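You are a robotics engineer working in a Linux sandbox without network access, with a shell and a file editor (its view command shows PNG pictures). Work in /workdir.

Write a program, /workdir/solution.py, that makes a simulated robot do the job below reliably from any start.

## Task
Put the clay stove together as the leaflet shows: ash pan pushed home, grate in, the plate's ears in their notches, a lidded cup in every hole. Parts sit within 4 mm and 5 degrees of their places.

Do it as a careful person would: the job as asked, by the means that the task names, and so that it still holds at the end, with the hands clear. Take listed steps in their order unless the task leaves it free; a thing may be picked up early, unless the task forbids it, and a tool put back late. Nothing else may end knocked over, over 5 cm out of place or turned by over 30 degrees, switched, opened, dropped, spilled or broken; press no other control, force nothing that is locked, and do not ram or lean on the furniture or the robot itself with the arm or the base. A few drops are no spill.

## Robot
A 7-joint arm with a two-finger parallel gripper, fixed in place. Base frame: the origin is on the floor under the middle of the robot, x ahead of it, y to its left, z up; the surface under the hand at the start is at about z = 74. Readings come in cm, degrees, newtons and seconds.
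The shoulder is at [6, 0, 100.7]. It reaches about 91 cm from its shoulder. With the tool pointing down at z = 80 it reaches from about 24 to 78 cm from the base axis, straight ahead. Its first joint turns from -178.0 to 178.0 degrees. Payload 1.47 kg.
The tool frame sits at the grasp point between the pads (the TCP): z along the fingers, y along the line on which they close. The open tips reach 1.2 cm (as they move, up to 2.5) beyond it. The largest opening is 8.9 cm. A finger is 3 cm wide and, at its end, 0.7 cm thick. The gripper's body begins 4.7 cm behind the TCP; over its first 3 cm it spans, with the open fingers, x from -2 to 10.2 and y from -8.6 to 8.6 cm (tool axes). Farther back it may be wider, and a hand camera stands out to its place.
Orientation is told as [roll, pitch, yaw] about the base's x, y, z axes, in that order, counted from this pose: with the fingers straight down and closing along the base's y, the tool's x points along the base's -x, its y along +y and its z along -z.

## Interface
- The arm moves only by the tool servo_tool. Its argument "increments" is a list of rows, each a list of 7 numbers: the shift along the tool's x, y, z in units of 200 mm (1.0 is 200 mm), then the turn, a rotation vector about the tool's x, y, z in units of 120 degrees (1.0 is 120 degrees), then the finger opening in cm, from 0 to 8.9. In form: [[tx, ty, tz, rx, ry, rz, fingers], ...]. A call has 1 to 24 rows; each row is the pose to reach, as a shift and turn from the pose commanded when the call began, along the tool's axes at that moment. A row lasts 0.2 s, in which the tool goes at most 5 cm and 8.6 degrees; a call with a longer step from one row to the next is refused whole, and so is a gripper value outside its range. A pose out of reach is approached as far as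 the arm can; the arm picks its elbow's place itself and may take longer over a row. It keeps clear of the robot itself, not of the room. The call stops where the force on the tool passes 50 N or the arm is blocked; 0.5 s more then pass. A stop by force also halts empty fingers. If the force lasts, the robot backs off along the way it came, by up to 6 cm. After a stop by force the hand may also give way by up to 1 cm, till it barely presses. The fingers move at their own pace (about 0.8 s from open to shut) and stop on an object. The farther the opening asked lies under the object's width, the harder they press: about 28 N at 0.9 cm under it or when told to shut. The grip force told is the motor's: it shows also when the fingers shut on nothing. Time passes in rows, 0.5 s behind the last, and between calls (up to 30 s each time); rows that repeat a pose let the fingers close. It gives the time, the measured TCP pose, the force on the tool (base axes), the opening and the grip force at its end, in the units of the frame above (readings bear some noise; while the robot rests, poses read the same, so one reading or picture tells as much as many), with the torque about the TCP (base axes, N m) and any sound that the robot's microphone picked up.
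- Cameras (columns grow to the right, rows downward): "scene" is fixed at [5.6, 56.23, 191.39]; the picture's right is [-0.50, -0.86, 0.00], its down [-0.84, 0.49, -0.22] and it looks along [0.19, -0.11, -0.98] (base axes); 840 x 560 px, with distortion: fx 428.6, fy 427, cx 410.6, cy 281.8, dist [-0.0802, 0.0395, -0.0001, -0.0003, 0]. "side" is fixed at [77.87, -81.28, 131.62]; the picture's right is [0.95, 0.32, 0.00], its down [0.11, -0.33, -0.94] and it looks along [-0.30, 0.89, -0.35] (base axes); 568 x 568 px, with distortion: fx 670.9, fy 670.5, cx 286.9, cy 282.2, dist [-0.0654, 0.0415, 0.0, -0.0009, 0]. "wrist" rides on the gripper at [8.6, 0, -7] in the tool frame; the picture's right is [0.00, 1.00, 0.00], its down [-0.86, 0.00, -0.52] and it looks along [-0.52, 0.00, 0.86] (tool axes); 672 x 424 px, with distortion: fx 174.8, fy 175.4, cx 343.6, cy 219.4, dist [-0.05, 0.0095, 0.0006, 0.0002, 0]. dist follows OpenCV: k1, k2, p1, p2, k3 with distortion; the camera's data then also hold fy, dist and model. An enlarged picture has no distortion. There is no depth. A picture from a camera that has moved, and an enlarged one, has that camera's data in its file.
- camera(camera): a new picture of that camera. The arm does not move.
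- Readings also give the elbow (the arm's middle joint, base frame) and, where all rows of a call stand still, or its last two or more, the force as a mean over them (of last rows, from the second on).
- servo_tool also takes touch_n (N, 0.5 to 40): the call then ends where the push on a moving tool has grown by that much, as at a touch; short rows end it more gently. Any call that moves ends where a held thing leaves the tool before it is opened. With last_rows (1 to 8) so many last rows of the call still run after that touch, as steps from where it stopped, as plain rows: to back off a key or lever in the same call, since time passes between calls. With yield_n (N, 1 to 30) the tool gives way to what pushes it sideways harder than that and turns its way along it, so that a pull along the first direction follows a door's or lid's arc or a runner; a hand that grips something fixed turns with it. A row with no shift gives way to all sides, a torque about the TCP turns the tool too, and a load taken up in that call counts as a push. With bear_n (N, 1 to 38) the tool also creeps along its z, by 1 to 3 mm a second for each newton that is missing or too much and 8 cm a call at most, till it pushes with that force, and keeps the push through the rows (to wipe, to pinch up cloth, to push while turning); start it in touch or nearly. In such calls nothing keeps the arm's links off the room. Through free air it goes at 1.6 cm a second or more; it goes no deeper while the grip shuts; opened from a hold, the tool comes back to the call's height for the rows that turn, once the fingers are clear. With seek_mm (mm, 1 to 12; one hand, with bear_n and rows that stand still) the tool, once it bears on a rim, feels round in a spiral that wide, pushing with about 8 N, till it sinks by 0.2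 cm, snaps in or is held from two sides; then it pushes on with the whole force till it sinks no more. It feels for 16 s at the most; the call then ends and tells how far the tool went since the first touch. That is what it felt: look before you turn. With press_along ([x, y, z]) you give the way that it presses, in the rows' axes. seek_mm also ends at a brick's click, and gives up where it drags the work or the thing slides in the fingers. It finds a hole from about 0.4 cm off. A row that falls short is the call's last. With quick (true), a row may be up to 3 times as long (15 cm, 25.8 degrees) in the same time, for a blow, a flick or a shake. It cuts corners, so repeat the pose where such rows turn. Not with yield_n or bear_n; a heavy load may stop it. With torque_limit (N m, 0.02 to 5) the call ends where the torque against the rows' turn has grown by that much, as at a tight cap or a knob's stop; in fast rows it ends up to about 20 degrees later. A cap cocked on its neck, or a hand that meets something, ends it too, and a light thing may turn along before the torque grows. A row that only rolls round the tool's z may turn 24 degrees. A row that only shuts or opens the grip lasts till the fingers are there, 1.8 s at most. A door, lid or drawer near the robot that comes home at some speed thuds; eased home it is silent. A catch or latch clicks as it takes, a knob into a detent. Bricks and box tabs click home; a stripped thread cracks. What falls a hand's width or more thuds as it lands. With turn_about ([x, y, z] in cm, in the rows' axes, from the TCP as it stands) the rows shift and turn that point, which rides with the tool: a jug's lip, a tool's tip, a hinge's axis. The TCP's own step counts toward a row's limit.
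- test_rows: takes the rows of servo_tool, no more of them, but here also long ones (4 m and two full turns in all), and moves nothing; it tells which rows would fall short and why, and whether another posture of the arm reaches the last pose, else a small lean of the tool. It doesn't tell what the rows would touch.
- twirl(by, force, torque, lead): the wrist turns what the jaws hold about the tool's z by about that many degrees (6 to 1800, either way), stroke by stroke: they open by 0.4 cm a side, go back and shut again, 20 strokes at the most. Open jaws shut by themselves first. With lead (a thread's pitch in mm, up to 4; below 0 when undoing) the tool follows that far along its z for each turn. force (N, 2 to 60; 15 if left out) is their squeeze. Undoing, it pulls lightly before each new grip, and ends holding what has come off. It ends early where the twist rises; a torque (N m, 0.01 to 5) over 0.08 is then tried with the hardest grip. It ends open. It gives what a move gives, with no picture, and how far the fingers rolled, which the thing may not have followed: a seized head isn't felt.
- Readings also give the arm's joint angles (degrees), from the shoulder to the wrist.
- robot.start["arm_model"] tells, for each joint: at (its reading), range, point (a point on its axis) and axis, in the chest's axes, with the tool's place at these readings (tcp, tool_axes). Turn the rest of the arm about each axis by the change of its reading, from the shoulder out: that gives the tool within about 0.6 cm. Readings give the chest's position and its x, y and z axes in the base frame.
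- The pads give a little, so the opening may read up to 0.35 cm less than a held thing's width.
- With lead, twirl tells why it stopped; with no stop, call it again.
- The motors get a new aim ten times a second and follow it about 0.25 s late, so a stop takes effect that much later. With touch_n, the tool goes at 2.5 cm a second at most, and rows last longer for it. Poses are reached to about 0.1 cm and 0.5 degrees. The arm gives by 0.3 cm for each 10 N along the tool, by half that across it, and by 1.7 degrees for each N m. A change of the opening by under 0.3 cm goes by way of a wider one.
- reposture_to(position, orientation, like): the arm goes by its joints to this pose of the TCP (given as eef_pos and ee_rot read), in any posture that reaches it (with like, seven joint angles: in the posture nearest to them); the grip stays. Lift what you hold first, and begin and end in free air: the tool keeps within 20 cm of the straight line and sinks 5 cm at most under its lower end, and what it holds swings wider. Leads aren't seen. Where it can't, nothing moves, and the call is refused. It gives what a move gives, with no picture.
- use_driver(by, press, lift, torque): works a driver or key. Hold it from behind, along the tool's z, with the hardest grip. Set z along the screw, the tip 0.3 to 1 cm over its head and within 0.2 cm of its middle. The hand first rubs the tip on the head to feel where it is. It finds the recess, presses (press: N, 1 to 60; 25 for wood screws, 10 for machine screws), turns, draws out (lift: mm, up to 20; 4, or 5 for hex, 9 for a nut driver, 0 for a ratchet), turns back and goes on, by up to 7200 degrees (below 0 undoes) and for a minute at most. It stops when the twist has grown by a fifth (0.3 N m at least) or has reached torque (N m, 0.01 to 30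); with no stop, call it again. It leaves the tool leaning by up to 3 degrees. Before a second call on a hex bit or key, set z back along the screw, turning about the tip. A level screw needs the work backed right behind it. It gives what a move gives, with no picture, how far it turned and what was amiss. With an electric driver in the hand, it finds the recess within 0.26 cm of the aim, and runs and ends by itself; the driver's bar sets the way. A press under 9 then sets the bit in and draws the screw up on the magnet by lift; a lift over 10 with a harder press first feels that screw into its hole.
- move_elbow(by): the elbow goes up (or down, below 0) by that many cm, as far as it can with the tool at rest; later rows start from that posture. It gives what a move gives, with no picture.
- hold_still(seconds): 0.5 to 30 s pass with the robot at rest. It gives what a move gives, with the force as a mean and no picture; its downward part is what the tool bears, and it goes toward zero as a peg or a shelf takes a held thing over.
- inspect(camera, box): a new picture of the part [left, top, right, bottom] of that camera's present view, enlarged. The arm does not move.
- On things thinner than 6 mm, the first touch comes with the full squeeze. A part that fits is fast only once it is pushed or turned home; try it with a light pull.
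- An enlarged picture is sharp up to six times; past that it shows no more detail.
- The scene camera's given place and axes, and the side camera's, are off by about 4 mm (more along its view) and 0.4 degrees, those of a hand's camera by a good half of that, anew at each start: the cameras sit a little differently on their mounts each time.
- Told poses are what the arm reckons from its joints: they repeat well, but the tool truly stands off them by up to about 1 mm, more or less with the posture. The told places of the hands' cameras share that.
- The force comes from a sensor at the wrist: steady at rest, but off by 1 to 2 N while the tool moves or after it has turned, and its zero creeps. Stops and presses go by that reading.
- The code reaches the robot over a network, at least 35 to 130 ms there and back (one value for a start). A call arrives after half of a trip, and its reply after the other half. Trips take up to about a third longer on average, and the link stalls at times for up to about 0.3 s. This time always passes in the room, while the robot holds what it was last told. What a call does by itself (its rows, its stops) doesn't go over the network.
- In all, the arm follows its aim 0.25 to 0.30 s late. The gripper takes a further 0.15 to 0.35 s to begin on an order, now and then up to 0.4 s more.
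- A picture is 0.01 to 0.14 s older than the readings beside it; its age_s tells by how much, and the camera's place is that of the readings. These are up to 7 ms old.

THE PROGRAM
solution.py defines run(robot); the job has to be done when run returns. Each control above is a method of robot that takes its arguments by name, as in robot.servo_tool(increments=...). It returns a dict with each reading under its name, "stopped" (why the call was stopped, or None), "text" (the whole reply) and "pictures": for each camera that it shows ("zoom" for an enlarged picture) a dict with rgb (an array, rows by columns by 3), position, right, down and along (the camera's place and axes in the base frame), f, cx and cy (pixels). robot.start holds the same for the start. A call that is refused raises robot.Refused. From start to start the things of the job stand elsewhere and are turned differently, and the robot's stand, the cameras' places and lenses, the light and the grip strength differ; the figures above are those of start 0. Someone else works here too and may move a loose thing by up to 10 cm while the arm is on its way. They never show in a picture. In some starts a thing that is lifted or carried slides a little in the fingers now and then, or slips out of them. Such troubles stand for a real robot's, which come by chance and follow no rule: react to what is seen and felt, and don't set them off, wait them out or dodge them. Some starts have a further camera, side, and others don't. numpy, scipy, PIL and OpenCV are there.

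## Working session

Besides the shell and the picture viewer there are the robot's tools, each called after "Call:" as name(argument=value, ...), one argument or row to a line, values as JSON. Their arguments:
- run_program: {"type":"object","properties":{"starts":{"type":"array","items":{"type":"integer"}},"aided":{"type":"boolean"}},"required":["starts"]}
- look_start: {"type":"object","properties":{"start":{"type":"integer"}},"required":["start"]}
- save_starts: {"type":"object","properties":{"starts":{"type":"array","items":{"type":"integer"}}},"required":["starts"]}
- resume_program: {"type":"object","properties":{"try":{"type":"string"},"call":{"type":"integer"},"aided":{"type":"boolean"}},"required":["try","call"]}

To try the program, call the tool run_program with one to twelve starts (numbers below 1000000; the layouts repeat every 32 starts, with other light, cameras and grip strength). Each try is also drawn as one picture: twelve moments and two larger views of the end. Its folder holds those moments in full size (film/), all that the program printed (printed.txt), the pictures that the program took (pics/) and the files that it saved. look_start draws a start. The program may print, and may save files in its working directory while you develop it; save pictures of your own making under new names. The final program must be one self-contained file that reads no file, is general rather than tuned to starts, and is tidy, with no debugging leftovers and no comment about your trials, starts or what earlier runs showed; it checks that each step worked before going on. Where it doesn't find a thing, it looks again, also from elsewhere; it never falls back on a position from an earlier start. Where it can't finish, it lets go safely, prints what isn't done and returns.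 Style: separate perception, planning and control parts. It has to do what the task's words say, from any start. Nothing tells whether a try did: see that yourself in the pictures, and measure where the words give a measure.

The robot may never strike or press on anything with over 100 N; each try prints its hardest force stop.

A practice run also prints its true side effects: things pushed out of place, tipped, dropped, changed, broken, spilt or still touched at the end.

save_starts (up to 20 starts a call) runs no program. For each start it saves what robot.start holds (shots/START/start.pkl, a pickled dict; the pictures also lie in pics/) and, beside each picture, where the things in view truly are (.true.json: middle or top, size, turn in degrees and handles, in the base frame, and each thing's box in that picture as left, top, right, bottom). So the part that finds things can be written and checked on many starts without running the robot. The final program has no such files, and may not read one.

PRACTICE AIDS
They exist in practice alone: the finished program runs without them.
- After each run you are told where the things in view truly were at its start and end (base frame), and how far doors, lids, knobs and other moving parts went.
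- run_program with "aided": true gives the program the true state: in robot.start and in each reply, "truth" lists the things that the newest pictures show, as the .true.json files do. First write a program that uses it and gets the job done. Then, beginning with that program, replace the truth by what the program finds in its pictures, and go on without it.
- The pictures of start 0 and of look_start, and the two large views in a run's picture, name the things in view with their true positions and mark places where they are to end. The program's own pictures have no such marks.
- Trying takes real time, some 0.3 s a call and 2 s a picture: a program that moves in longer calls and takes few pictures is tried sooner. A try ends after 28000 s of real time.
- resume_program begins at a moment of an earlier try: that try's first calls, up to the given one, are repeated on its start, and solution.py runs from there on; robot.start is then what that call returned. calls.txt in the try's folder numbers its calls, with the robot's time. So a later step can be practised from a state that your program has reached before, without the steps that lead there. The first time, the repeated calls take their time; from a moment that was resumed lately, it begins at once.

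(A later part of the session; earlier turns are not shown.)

```bash
cd /workdir && ls && cat src/a_model.py src/b_perception.py
```

```text
dev
pics
runs
shots
solution.py
src
start0
view
"""Puts the clay stove together: ash pan, grate, mould plate, six cups, six lids.

Lengths are in cm and angles in degrees; poses are 4 x 4 matrices in the base frame.
The file has five parts: shapes, perception, planning, control and the job itself.
"""
from collections import Counter
from dataclasses import dataclass, replace
from functools import cached_property, lru_cache, partial
from itertools import combinations, product

import cv2
import numpy as np
from scipy import ndimage
from scipy.optimize import differential_evolution, least_squares
from scipy.spatial.transform import Rotation, Slerp

# ======================================================================================
# Shapes: poses, the hand and the parts
# ======================================================================================

TABLE_Z = 74.0
SHOULDER = np.array([6.0, 0.0, 100.7])
FINGERS_DOWN = np.diag([-1.0, 1.0, -1.0])
inverse = np.linalg.inv


class Setback(Exception):
    """A step did not work out and has to be taken up again."""


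def frame(position=(0, 0, 0), turn=(0, 0, 0)):
    """The pose with this position and this rotation vector."""
    pose = np.eye(4)
    pose[:3, :3] = cv2.Rodrigues(np.radians(np.array(turn, float)))[0]
    pose[:3, 3] = position
    return pose


def upright(x, y, z, yaw=0.0):
    return frame((x, y, z), (0, 0, yaw))


def raised(pose, height):
    return frame((0, 0, height)) @ pose


def backed(tool, distance):
    """A tool pose drawn back along the fingers."""
    return tool @ frame((0, 0, -distance))


def moved(pose, points):
    return np.asarray(points, float) @ pose[:3, :3].T + pose[:3, 3]


def unit(vectors):
    return vectors / np.linalg.norm(vectors, axis=-1, keepdims=True)


def bearing(vector):
    return np.degrees(np.arctan2(vector[1], vector[0]))


def wrapped(angle, period=360.0):
    return (angle + period / 2) % period - period / 2


def yaw_of(pose):
    return bearing(pose[:2, 0])


def tilt_of(pose):
    return np.degrees(np.arccos(np.clip(pose[2, 2], -1, 1)))


def apart(pose, other):
    """The level distance between two poses."""
    return np.linalg.norm(pose[:2, 3] - other[:2, 3])


def ring(radius, z, count=16, centre=(0, 0), span=(0, 360)):
    angles = np.radians(span[0] + (span[1] - span[0]) * (np.arange(count) + 0.5) / count)
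    return np.c_[centre[0] + radius * np.cos(angles), centre[1] + radius * np.sin(angles),
                 np.full(count, float(z))]


def lattice(xs, ys, zs):
    return np.stack(np.meshgrid(xs, ys, zs, indexing="ij"), -1).reshape(-1, 3).astype(float)


def level_grid(centre, reach, step):
    """A square of points round a centre and at its height."""
    shifts = np.arange(-reach, reach + step / 2, step)
    return (lattice(shifts, shifts, [0]) + centre).reshape(len(shifts), -1, 3)


def box_points(box, spacing, margin=0.0):
    return lattice(*(np.linspace(low - margin, high + margin, int((high - low) / spacing) + 2)
                     for low, high in box))


def lathed(*profile, centre=(0, 0)):
    """Points of a round body with these (radius, height) corners."""
    return np.vstack([ring(radius, z, int(12 + 3 * radius), centre) for radius, z in profile])


# ---- The hand ----

WIDEST = 8.9
CAMERA_PLACE = (8.6, 0.0, -7.0)


def hand_pose(position, heading, lean=0.0, roll=0.0):
    """The tool with its camera toward `heading`; a lean above 0 lifts the camera's side."""
    pose = frame(position)
    pose[:3, :3] = Rotation.from_euler(
        "ZYX", [heading + 180, lean, roll], degrees=True).as_matrix() @ FINGERS_DOWN
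    return pose


def hand_angles(pose):
    """The heading, lean and roll of a tool pose."""
    return Rotation.from_matrix(pose[:3, :3] @ FINGERS_DOWN).as_euler("ZYX", degrees=True) - [180, 0, 0]


def tip_depth(opening):
    """How far the finger tips reach beyond the TCP: they swing on links 5.5 cm long."""
    return np.sqrt(5.5 ** 2 - (opening / 2 - 0.9) ** 2) - 3.0


def finger_boxes(opening):
    """The fingers and their links as (x, y, z) ranges in the tool frame."""
    pad, tip = opening / 2, tip_depth(opening)
    finger = [((-1.55, 1.55), (pad, pad + 0.75), (tip - 5.6, tip)),
              ((-0.9, 0.9), (pad + 0.7, pad + 1.4), (tip - 5.6, tip - 0.9)),
              ((-1.7, 1.7), (pad + 0.3, pad + 2.2), (-4.7, tip - 4.0)),
              ((-0.8, 0.8), (3.0, 5.4 + 0.36 * opening), (-8.5, tip - 6.0))]
    return finger + [(x, (-y[1], -y[0]), z) for x, y, z in finger]


PALM_BOX = ((-2.8, 2.8), (-5.3, 5.3), (-8.2, -4.6))
UPPER_HAND_BOXES = [((-3.8, 3.8), (-5.3, 5.3), (-24.0, -8.2)),
                    ((-5.9, -3.0), (-2.3, 2.3), (-12.4, -8.2)),
                    ((3.0, 8.0), (-0.6, 0.6), (-13.0, -8.5)),
                    ((7.3, 10.9), (-1.4, 1.4), (-10.0, -6.3))]


@lru_cache
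def hand_points(opening):
    """Points that fill the hand, in the tool frame."""
    return np.vstack([box_points(box, 1.6) for box in finger_boxes(opening)]
                     + [box_points(box, 3.5) for box in [PALM_BOX] + UPPER_HAND_BOXES])


# ---- Edges that pictures show ----

# Two ways in which redness, yellowness and brightness may rise from outside an edge to inside.
CLAY_EDGE = ((1.0, 0.0, 0.0), (1.0, 0.0, 0.0))
LID_EDGE = ((0.8, 0.5, 0.0), (0.0, 0.5, 0.2))
IRON_EDGE = ((-0.5, -0.5, -0.1), (0.0, 0.0, -0.3))
STEEL_EDGE = ((-0.7, -0.7, 0.0), (-0.4, -0.4, 0.2))
LIT_EDGE = ((0.5, 0.0, 0.7), (0.5, 0.0, 0.7))
TOP_EDGE = ((0.0, 0.3, 0.7), (0.0, 0.0, 0.6))
HOLE_EDGE = ((-0.5, -0.5, 0.3), (0.0, 0.0, 0.5))
LID_ON_CUP_EDGE = ((-1.2, 0.5, 0.5), (-0.8, 1.0, 0.0))

# An edge is part of the outline on the side near the camera, on the far side, or always.
NEAR, FAR, ALWAYS = 1, -1, 0
EDGE = np.dtype([("point", float, 3), ("tangent", float, 3), ("side", int), ("cue", float, (2, 3))])


def edge(points, side, cue):
    """An edge through these points; seen from above, the part lies to its left."""
    samples = np.zeros(len(points), EDGE)
    samples["point"], samples["side"], samples["cue"] = points, side, cue
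    samples["tangent"] = unit(np.gradient(points, axis=0, edge_order=2))
    return samples


def wall(points, bottom, top, cue):
    """The two edges of an upright wall that stands on these points."""
    return np.r_[edge(points + [0, 0, bottom], NEAR, cue), edge(points + [0, 0, top], FAR, cue)]


def line(start, end, z=0.0, count=12):
    return np.linspace((*start, z), (*end, z), count)


def twice(edges):
    """These edges and their copy half a turn round."""
    copy = edges.copy()
    copy["point"] *= [-1, -1, 1]
    copy["tangent"] *= [-1, -1, 1]
    return np.r_[edges, copy]


# ---- The parts; each has its origin under its middle ----

WOOD, CLAY, BLACK, GREY = 1, 2, 4, 8
ANY = WOOD | CLAY | BLACK | GREY


@dataclass(frozen=True)
class Grip:
    point: tuple      # the lowest point between the pads, in the part's frame
    width: float      # the part's width there
    opening: float    # the opening with which the fingers come and go


@dataclass(eq=False)
class Kind:
    name: str
    colours: list                     # (points, the materials that a picture shows there)
    count: int = 1
    period: int = 0                   # the turn after which it looks the same; 0 if it is round
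    material: int = CLAY
    solids: list = None               # the corners of the convex bodies that make it up
    columns: list = None              # (x, y, radius, bottom, top): they enclose it as an obstacle
    edges: np.ndarray = None
    seated_edges: np.ndarray = None   # the edges that show once it is in the stove
    grip: Grip = None

    @property
    def corners(self):
        return np.vstack(self.solids)

    @property
    def middle(self):
        """The middle of its main body."""
        return self.solids[0].mean(0)

    @property
    def radius(self):
        return np.linalg.norm(self.corners[:, :2], axis=1).max()


@dataclass(eq=False)
class Part:
    kind: Kind
    pose: np.ndarray
    seated: bool = False
    astray: bool = False    # it is not known to stand upright on the table
    tries: int = 0


# The stove's door faces along its -y; its notches lie on its x axis.
STOVE_RADIUS, STOVE_HEIGHT = 11.9, 10.6
SILL_Z, GRATE_Z, PLATE_Z = 0.6, 5.0, 9.75
CHAMBER_BACK = 4.2
RIM_EDGES = twice(np.r_[edge(ring(11.87, 10.47, 60, span=(16, 164)), ALWAYS, CLAY_EDGE),
                        edge(ring(11.85, PLATE_Z, 8, span=(-9, 9)), ALWAYS, CLAY_EDGE)])
NOTCH_EDGES = twice(np.r_[edge(line((10.5, 2.8), (11.35, 2.8), 10.55, 8), ALWAYS, LIT_EDGE),
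                          edge(line((11.35, -2.8), (10.5, -2.8), 10.55, 8), ALWAYS, LIT_EDGE)])
CHAMBER_EDGES = np.r_[edge(line((-3.87, -2.5), (-3.87, 2.8), 3.38, 24), ALWAYS, CLAY_EDGE),
                      edge(line((-3.0, 4.18), (3.0, 4.18), 3.38, 24), ALWAYS, CLAY_EDGE),
                      edge(line((3.87, 2.8), (3.87, -2.5), 3.38, 24), ALWAYS, CLAY_EDGE)]
CHAMBER_COLOURS = [(np.r_[lattice([-3.5, 3.5], range(-3, 4), [3.4]), lattice(range(-3, 4), [3.8], [3.4])],
                    ANY - CLAY),
                   (lattice(np.linspace(-2, 2, 9), [-4.5, -4.8], [3.4]), ANY - CLAY),
                   (np.r_[lattice([-4.3, 4.3], range(-3, 4), [3.4]), lattice(range(-3, 4), [4.6], [3.4])],
                    CLAY)]
STOVE = Kind("stove",
             colours=[(np.r_[ring(11.2, 10.4, 32), ring(8.0, 7.5)], CLAY),
                      (ring(12.7, 10.4, 32), ANY - CLAY), (ring(1.5, 3.4, 8), ANY - CLAY)],
             columns=([(0, 0, 9.7, 0, GRATE_Z)] + [(x, y, 2.2, 4, z) for x, y, z in ring(8.8, 7, 24)]
                      + [(x, y, 2.2, 7, z) for x, y, z in ring(9.8, STOVE_HEIGHT, 24)]),
             edges=np.r_[RIM_EDGES, NOTCH_EDGES, CHAMBER_EDGES], seated_edges=np.r_[RIM_EDGES, NOTCH_EDGES])

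# The pan's tray lies toward its +y, its knob toward its -y.
PAN_NOSE, PAN_KNOB = 9.7, -8.7
PAN_PUSH = Grip((0, PAN_KNOB - 2.3, 0.7), 1.0, 1.0)    # the fingers' edges cradle the knob from behind
HANDLE_EDGES = np.r_[edge(line((0.8, -7.0), (0.8, -3.5), 0.23), ALWAYS, STEEL_EDGE),
                     edge(line((-0.8, -3.5), (-0.8, -7.0), 0.23), ALWAYS, STEEL_EDGE),
                     edge(line((-3.2, -2.7), (3.2, -2.7), 2.15, 24), ALWAYS, STEEL_EDGE),
                     edge(ring(0.9, 2.9, 24, (0, PAN_KNOB)), FAR, CLAY_EDGE)]
PAN = Kind("ash pan", period=360, material=ANY - WOOD,
           colours=[(lattice([0, -2, 2], [3.5, -0.5, 1.5, 5.5, 7.5], [1.0]), GREY),
                    (np.r_[lattice([-3, 3], range(-2, 10, 2), [1.2]),
                           lattice([-1.5, 0, 1.5], [-2, 9], [1.2])], GREY | BLACK),
                    (np.r_[lattice([-4.8, 4.8], range(-2, 10, 2), [1.2]),
                           lattice([-3, -2, 2, 3], [-4, 10.8], [1.2])], WOOD | CLAY),
                    (lattice([-0.3, 0.3], [-4.5, -5.5, -6.5], [0.3]), ANY - WOOD),
                    (ring(0.4, 2.0, 6, (0, PAN_KNOB)), CLAY)],
           solids=[box_points(((-3.7, 3.7), (-2.7, PAN_NOSE), (0, 2.15)), 3.0),
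                   box_points(((-0.8, 0.8), (PAN_KNOB, -2.7), (0, 0.25)), 3.0),
                   lathed((0.9, 0), (0.9, 3.2), centre=(0, PAN_KNOB))],
           columns=([(x, y, 2.3, 0, 2.2) for x in (-1.8, 1.8) for y in (-0.8, 2.1, 4.9, 7.8)]
                    + [(0, -5, 2.0, 0, 0.3), (0, PAN_KNOB, 1.2, 0, 3.2)]),
           edges=np.r_[edge(line((3.7, -2.2), (3.7, 9.2), 2.15, 30), ALWAYS, STEEL_EDGE),
                       edge(line((3.2, 9.7), (-3.2, 9.7), 2.15, 24), ALWAYS, STEEL_EDGE),
                       edge(line((-3.7, 9.2), (-3.7, -2.2), 2.15, 30), ALWAYS, STEEL_EDGE),
                       HANDLE_EDGES],
           seated_edges=HANDLE_EDGES, grip=Grip((0, -0.1, 0.4), 7.4, WIDEST))

GRATE = Kind("grate", material=BLACK | GREY,
             colours=[(np.r_[ring(2.2, 1.0, 8), ring(5.7, 0.7, 24)], BLACK),
                      (ring(7.2, 0.5, 24), ANY - BLACK)],
             solids=[lathed((6.3, 0), (6.3, 1.0)), lathed((0.9, 1.0), (0.9, 3.4))],
             columns=[(0, 0, 6.3, 0, 1.0), (0, 0, 1.2, 0, 3.4)],
             edges=wall(ring(6.3, 0, 90), 0.05, 0.97, IRON_EDGE),
             seated_edges=edge(ring(6.3, 0.98, 90), ALWAYS, HOLE_EDGE), grip=Grip((0, 0, 1.45), 1.8, 4.5))

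# The plate's ears lie on its x axis.
PLATE_THICKNESS = 1.12
HOLES = ring(6.8, 0, 6)[:, :2]
EAR_EDGES = twice(np.r_[wall(line((10.8, -2.5), (12.6, -2.5), count=8), 0, 1.1, IRON_EDGE),
                        wall(line((13.11, -2.0), (13.11, 2.0), count=10), 0, 1.1, IRON_EDGE),
                        wall(line((12.6, 2.5), (10.8, 2.5), count=8), 0, 1.1, IRON_EDGE)])
PLATE = Kind("mould plate", period=180, material=BLACK | GREY,
             colours=[(np.r_[ring(2.5, 1.1, 6), ring(9.8, 0.8, 18), ring(6.8, 1.1, 6, span=(30, 390))], BLACK),
                      (np.vstack([ring(1.2, 0.6, 4, hole) for hole in HOLES]), ANY - BLACK),
                      (lattice([-12.4, -11.4, 11.4, 12.4], [-1.8, 1.8], [0.8]), BLACK),
                      (np.r_[ring(11.5, 0.6, 10, span=(15, 165)), ring(11.5, 0.6, 10, span=(195, 345))],
                       ANY - BLACK)],
             solids=[lathed((10.5, 0), (10.5, PLATE_THICKNESS)), lathed((1.1, 1.0), (1.1, 4.4)),
                     box_points(((-13.1, 13.1), (-2.5, 2.5), (0, PLATE_THICKNESS)), 6.0)],
             columns=[(0, 0, 10.5, 0, 1.1), (0, 0, 1.3, 0, 4.4), (11, 0, 3.3, 0, 1.1), (-11, 0, 3.3, 0, 1.1)],
             edges=np.concatenate(
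                 [twice(wall(ring(10.5, 0, 40, span=(18, 162)), 0, PLATE_THICKNESS, IRON_EDGE)), EAR_EDGES]
                 + [wall(ring(2.24, 0, 24, hole, (360, 0)), 0, PLATE_THICKNESS, IRON_EDGE) for hole in HOLES]),
             seated_edges=np.concatenate(
                 [twice(edge(ring(10.48, PLATE_THICKNESS, 40, span=(18, 162)), FAR, TOP_EDGE)), EAR_EDGES]
                 + [wall(ring(2.22, 0, 40, hole, (360, 0)), 0.08, PLATE_THICKNESS, HOLE_EDGE) for hole in HOLES]),
             grip=Grip((0, 0, 1.7), 2.2, 5.0))

CUP_HEIGHT = 2.4
CUP_IN_PLATE, LID_ON_CUP = 0.17, 1.76     # how far each lies above the part that bears it
MOUTH_EDGES = edge(ring(2.34, 2.39, 48, span=(360, 0)), ALWAYS, LIT_EDGE)
CUP_EDGES = np.r_[wall(ring(2.68, 0, 60), 1.03, 2.36, CLAY_EDGE), MOUTH_EDGES]
CUP = Kind("cup", count=6,
           colours=[(np.r_[ring(0.8, 1.7, 4), ring(2.2, 1.7)], CLAY), (ring(3.6, 1.7), ANY - CLAY)],
           solids=[lathed((2.7, 1.0), (2.7, CUP_HEIGHT)), lathed((1.7, 0), (2.15, 1.0))],
           columns=[(0, 0, 2.7, 0, CUP_HEIGHT)],
           edges=CUP_EDGES, seated_edges=CUP_EDGES, grip=Grip((0, 0, 1.3), 5.4, 6.8))

LID = Kind("lid", count=6,
           colours=[(np.r_[ring(1.3, 1.2, 6), ring(2.1, 0.9)], CLAY), (ring(3.4, 0.9), ANY - CLAY)],
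           solids=[lathed((2.65, 0.65), (2.65, 0.97)), lathed((1.9, 0), (2.2, 0.65), (2.6, 1.0), (0.9, 1.45)),
                   lathed((0.75, 1.4), (0.75, 3.35))],
           columns=[(0, 0, 2.65, 0, 1.5), (0, 0, 1.0, 0, 3.4)],
           edges=wall(ring(2.64, 0, 72), 0.65, 0.97, LID_EDGE),
           seated_edges=np.r_[edge(ring(2.655, 0.98, 72), FAR, TOP_EDGE),
< truncated lines 352-581 >
... popsize=10, maxiter=50, tol=0.003, polish=False, seed=0)
            for tilts in ([(0, 60), (60, 120), (120, 180)] if kind in SMALL_KINDS else [(0, 15), (0, 50)])]
    pose = pose_for(min(fits, key=lambda fit: fit.fun).x)
    under = np.concatenate(list(votes_under(pose)))
    return pose, (under > 0).sum() / max((under != 0).sum(), 0.35 * len(under), 1)


def right_way_round(views, pose):
    """A cup has nearly the same silhouettes either way up; whether its mouth shows decides."""
    flipped = pose @ frame(CUP.middle, (180, 0, 0)) @ frame(-CUP.middle)
    mouth_up, mouth_down = sorted((pose, flipped), key=tilt_of)
    if tilt_of(mouth_up) > 50:
        return pose
    mouth_up = measure(views, CUP_EDGES, mouth_up, UNSETTLED)[0]
    return mouth_up if measure(views, MOUTH_EDGES, mouth_up, [0.03] * 6, 0.15)[1] > 0.5 else mouth_down


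# ---- Measuring poses by their edges ----


def fall_along(profiles):
    return ndimage.correlate1d(profiles, [0.25, 0.4, 0.35, 0, -0.35, -0.4, -0.25], axis=1)


def steepest_near(profiles, peaks):
    """For each profile of colours: where the change that shows at its peak is steepest."""
    rows = np.arange(len(peaks))
    fall = fall_along(profiles)[rows[:, None], peaks[:, None] + np.arange(-5, 6)]
    slope = np.einsum("nsc,nc->ns", fall, fall[:, 5])
    best = 1 + slope[:, 1:-1].argmax(1)
    before, top, after = (slope[rows, best + k] for k in (-1, 0, 1))
    return peaks + best - 5 + np.clip(0.5 * (before - after) / (before - 2 * top + after - 1e-6), -0.5, 0.5)


def find_edges(view, edges, pose, reach):
    """Seeks the edges of a part at `pose`, in the camera's frame, up to `reach` to either side.

    Gives the points whose edge was found, the normals of the planes through the camera in which
    these edges lie, and the number of points that ought to be in sight.
    """
    points, tangents = moved(pose, edges["point"]), edges["tangent"] @ pose[:3, :3].T
    outward = np.cross(tangents, pose[:3, 2])
    facing = -(outward * unit(points)).sum(1)
    across = unit(np.cross(tangents, points))
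    across *= np.sign((across * outward).sum(1))[:, None]
    ends = points[:, None] + across[:, None] * np.array([-0.1, 0, 0.1])[:, None]
    shown = (((edges["side"] == ALWAYS) | (edges["side"] * facing > 0.03))
             & view.read(view.clear, view.pixels(ends)).all(1))
    if not shown.any():
        return np.zeros((0, 3)), np.zeros((0, 3)), 0
    edges, points, tangents, across = edges[shown], points[shown], tangents[shown], across[shown]

    step = np.maximum(reach / 12, 0.7 * points[:, 2] / view.focal[0])
    offsets = step[:, None] * np.arange(-20, 21)
    profile, clear = 0, True
    for along in (-0.08, -0.04, 0, 0.04, 0.08):
        pixels = view.pixels((points + along * tangents)[:, None] + offsets[..., None] * across[:, None])
        profile = profile + cv2.remap(view.image, pixels.astype(np.float32), None, cv2.INTER_LINEAR) / 5
        clear = clear & (view.read(view.clear, pixels) > 0)
    strength = np.einsum("nsc,nkc->nsk", fall_along(hues(profile)), edges["cue"]).max(2)
    is_peak = ((strength >= ndimage.maximum_filter1d(strength, 3, axis=1)) & (strength > 0.06)
               & ndimage.minimum_filter1d(clear, 7, axis=1) & (np.abs(offsets) <= reach + 1.5 * step[:, None]))
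    rows = np.flatnonzero(is_peak.any(1))
    peaks = np.where(is_peak, strength / (1 + 0.5 * (offsets / reach) ** 2), 0)[rows].argmax(1)
    offset = offsets[rows, 0] + step[rows] * steepest_near(profile[rows], peaks)
    seen = points[rows] + offset[:, None] * across[rows]
    return edges["point"][rows], unit(np.cross(seen, tangents[rows])), len(edges)


def fit_edges(views, edges, poses_for, spread, reach):
    """Finds the numbers for which the edges, at `poses_for(numbers)`, agree best with the views.

    `poses_for` gives a pose in each camera's frame; `spread` is the likely size of each number.
    Gives the numbers and the share of the edge points in sight that agree with them.
    """
    spread = np.array(spread, float)
    scaled = np.zeros(len(spread))

    def misses(values):
        return np.concatenate([(moved(pose, points) * normals).sum(1)
                               for pose, (points, normals, _) in zip(poses_for(values * spread), found)])

    def residuals(values):
        miss = misses(values)
        return np.r_[miss / np.sqrt(1 + (3 * miss / reach) ** 2) / 0.06, values]

    for reach in np.geomspace(reach, 0.12, 4):
        found = [find_edges(view, edges, pose, reach) for view, pose in zip(views, poses_for(scaled * spread))]
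        scaled = least_squares(residuals, scaled, method="lm", xtol=1e-4, ftol=1e-4).x
    in_sight = max(sum(count for _, _, count in found), 20)
    return scaled * spread, (np.abs(misses(scaled)) < 0.07).sum() / in_sight


STANDING = (1.0, 1.0, 0.01, 0.05, 0.05, 5.0)
SEATED = (0.2, 0.2, 0.01, 0.05, 0.05, 1.5)
SLIDING = (0.4, 0.6, 0.1, 1.5, 0.05, 2.0)
UNSETTLED = (0.5, 0.5, 0.3, 4.0, 4.0, 3.0)


def measure(views, edges, guess, spread=STANDING, reach=0.5, pivot=None):
    """The pose of a part near `guess`, and the share of its edges that bear it out.

    `spread` is the likely shift and turn in the axes of `pivot`, or else of the part.
    """
    pivot = guess if pivot is None else pivot
    befores, after = [inverse(view.pose) @ pivot for view in views], inverse(pivot) @ guess
    change, share = fit_edges(views, edges, lambda v: [before @ frame(v[:3], v[3:]) @ after for before in befores],
                              spread, reach)
    return pivot @ frame(change[:3], change[3:]) @ after, share


def measure_empty_stove(view, guess):
    """The stove's pose in a view from above; its dark ash chamber tells where the door is."""
    centre = measure([view], RIM_EDGES, guess, reach=1.0)[0][:3, 3]
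    places = np.array([[*centre, yaw] for yaw in range(0, 360, 2)])
    scores = ndimage.uniform_filter1d(colour_match(view, CHAMBER_COLOURS, places), 9, mode="wrap")
    return measure([view], STOVE.edges, upright(*places[scores.argmax()]))


def calibrate(views, stove):
    """From several wrist views of the stove: the camera's correction, the stove's pose, the agreement."""
    def poses_for(v):
        return [inverse(view.pose @ frame(v[:3], v[3:6])) @ stove @ upright(v[6], v[7], 0, v[8])
                for view in views]

    v, share = fit_edges(views, STOVE.edges, poses_for, [0.2, 0.2, 0.25, 0.25, 0.25, 0.25, 1, 1, 3], 0.7)
    return frame(v[:3], v[3:6]), stove @ upright(v[6], v[7], 0, v[8]), share


def measure_held(view, kind, tool, hold):
    """The pose of a held part in the tool's frame; between the pads it can slide and swing."""
    pads = tool @ frame((0, 0, tip_depth(kind.grip.width) - 0.7))
    spread = (0.3, 0.05, 0.3, 0.5, 4.0, 0.5 if kind is PAN else 3.0)
    fits = []
    for swing, sink, slide in product((0, -10, 10), (0, 0.7), (0, -0.7, 0.7)):
        guess = pads @ frame((slide, 0, sink), (0, swing, 0)) @ inverse(pads) @ tool @ hold
        fits.append(measure([view], kind.edges, guess, spread, 0.5, pads))
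        if fits[-1][1] > 0.6:
            break
    pose, share = max(fits, key=lambda fit: fit[1])
    return inverse(tool) @ pose, share


class Eyes:
    """Takes pictures with the scene camera and the wrist camera."""

    def __init__(self, robot, arm):
        self.robot, self.arm = robot, arm
        wrist = self._picture("wrist")
        self.wrist_lens = Lens(wrist)
        self.mount = inverse(arm.pose) @ told_place(wrist)
        self.scene_place = told_place(self._picture("scene"))

    def correct(self, mount_error, scene_offset):
        """Takes in how far off the wrist camera is mounted, and how far off the scene camera sees things."""
        self.mount = self.mount @ mount_error
        self.scene_place = frame(scene_offset) @ self.scene_place

    def _picture(self, camera):
        return self.robot.camera(camera=camera)["pictures"][camera]

    def _without_hand(self, picture):
        view = View(picture, self.arm.pose @ self.mount)
        for box in finger_boxes(self.arm.opening) + [PALM_BOX]:
            view.hide(moved(self.arm.pose, box_points(box, 3.0, margin=0.08)))
        return view

    def scene(self):
        view = View(self._picture("scene"), self.scene_place)
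        joints = [SHOULDER - [0, 0, 20], SHOULDER, self.arm.elbow, *moved(self.arm.pose, [(0, 0, -25), (2, 0, -5)])]
        for ends in zip(joints, joints[1:]):
            view.hide(np.vstack([end + ring(11, z) for end in ends for z in (-7, 7)]))
        return view

    def wrist(self):
        self.arm.settle()
        return self._without_hand(self._picture("wrist"))

    def close_up(self, points):
        """An enlarged wrist picture that takes in these points."""
        self.arm.settle()
        lens = self.wrist_lens
        pixels = lens.pixels(moved(inverse(self.arm.pose @ self.mount), points))
        low = np.clip(pixels.min(0) - 12, 0, lens.size - 60)
        high = np.clip(pixels.max(0) + 12, low + 59, lens.size - 1)
        reply = self.robot.inspect(camera="wrist", box=[int(v) for v in (*low, *high)])
        return self._without_hand(reply["pictures"]["zoom"])


class World:
    """What is known of the table and of the things on it."""

    def __init__(self, centre):
        self.centre = centre
        self.stove = None
        self.leaflet = None
        self.table = np.zeros((0, 2), np.float32)
        self.parts = []

    def of(self, kind, seated=None):
        return [part for part in self.parts if part.kind is kind and seated in (None, part.seated)]

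    def standing(self):
        """The parts that stand upright on the table."""
        return [part for part in self.parts if not (part.seated or part.astray)]

    def lacks(self, kind):
        return len(self.of(kind)) < kind.count

    def is_complete(self):
        return not (self.stove is None or self.leaflet is None or any(map(self.lacks, LOOSE_KINDS)))

    def inside_table(self, points):
        """How far each point lies from the table's nearest edge; below 0 beyond it."""
        sides = unit(np.roll(self.table, -1, axis=0) - self.table)
        offsets = points[..., None, :2] - self.table
        return (sides[:, 0] * offsets[..., 1] - sides[:, 1] * offsets[..., 0]).min(-1)

    def survey(self, view):
        """Takes in a wide view: the stove, the leaflet, the table and the loose parts."""
        if self.stove is None:
            self.stove = next(iter(spot(view, STOVE, self.centre, 95)), None)
        if self.stove is None:
            return
        if self.leaflet is None:
            self.leaflet = next(iter(spot(view, LEAFLET, self.stove[:2, 3], 60)), None)
        outline = np.r_[self.table, wood_around(view, self.stove)[:, :2]].astype(np.float32)
        if len(outline) > 2:
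            self.table = cv2.convexHull(outline)[:, 0]
            self.notice(view, self.stove[:2, 3], 85)

    def is_on_stove(self, pose):
        return pose[2, 3] > TABLE_Z + 4 and apart(pose, self.stove) < PLATE.radius + 1

    def _stove_body(self):
        return moved(self.stove, lathed((STOVE_RADIUS + 0.4, STOVE_HEIGHT), (9.2, 0)))

    def table_only(self, view):
        """Leaves out of a view what the stove and the leaflet cover."""
        view.hide(self._stove_body())
        if self.leaflet is not None:
            view.hide(moved(self.leaflet, on_leaflet(np.linspace(-21, 21, 9), np.linspace(0, 29.7, 7))))
        return view

    def _hide_dark_clay(self, view):
        """Leaves out of a view the clay that is no yellower than the stove's; lids stay."""
        rim = moved(self.stove, ring(11.2, STOVE_HEIGHT, 60))
        rim, yellow = rim[view.materials(rim) == CLAY], view.colour[..., 1]
        if len(rim):
            dark = yellow < np.median(view.read(yellow, view.project(rim))) + 0.085
            view.clear[(view.material == CLAY) & dark] = 0

    def strays_only(self, view, kind, on_stove):
        """Leaves out of a view the known things that could be taken for a stray part, or hide one."""
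        if not on_stove:
            self.table_only(view)
        elif kind is LID:
            self._hide_dark_clay(view)
        elif kind is CUP:
            top = raised(self.stove, STOVE_HEIGHT)
            plate = np.any([view.covered_by(moved(top, solid * [0.98, 0.98, 0])) for solid in PLATE.solids], axis=0)
            view.clear[view.covered_by(self._stove_body()) & ~plate] = 0
        for part in self.parts:
            if not part.astray and (part.kind is kind or not (on_stove and part.seated)):
                view.hide_part(part.kind, part.pose)
        return view

    def follow_stove(self, view):
        """Sees whether the stove has been moved, and with it all that sits in it."""
        before = self.stove
        fits = [measure([view], STOVE.seated_edges, before)]
        if fits[0][1] < 0.5:
            fits += [measure([view], STOVE.seated_edges, upright(*pose[:3, 3], yaw_of(before) + turn), reach=1.0)
                     for pose in spot(view, STOVE, before[:2, 3], 14, least=0.75) for turn in range(-30, 31, 6)]
        pose, share = max(fits, key=lambda fit: fit[1])
        if share > 0.5 and apart(pose, before) > 0.4:
            self.stove = pose
            for part in self.parts:
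                if part.seated:
                    part.pose = pose @ inverse(before) @ part.pose

    def notice(self, view, centre, reach):
        """Brings the loose parts within reach of a point up to date."""
        self.table_only(view)
        for part in self.standing():
            if (view.materials(moved(part.pose, part.kind.colours[0][0])) == WOOD).mean() > 0.6:
                self.parts.remove(part)
        for kind in LOOSE_KINDS:
            if len(self.of(kind, seated=True)) < kind.count:
                for pose in spot(view, kind, centre, reach):
                    if self.inside_table(moved(pose, kind.middle)) > -1:
                        self._enter(kind, pose)

    def _enter(self, kind, pose):
        """Notes a part that is seen to stand at a pose, in place of what was thought to be there."""
        near = [part for part in self.parts if not part.seated and not self.is_on_stove(part.pose)
                and apart(part.pose, pose) < (14 if part.kind is kind and kind.count == 1 else 3.5)]
        known = next((part for part in near if part.kind is kind), None)
        if any(part.astray for part in near) or not (known or kind in SMALL_KINDS or self.lacks(kind)):
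            return
        known = known or Part(kind, pose)
        known.pose = pose
        self.parts = [part for part in self.parts if part not in near] + [known]

    def shift(self, offset):
        """Moves all that is known by a level offset."""
        self.table = (self.table + offset[:2]).astype(np.float32)
        for pose in [self.stove, self.leaflet] + [part.pose for part in self.parts]:
            if pose is not None:
                pose[:2, 3] += offset[:2]
```

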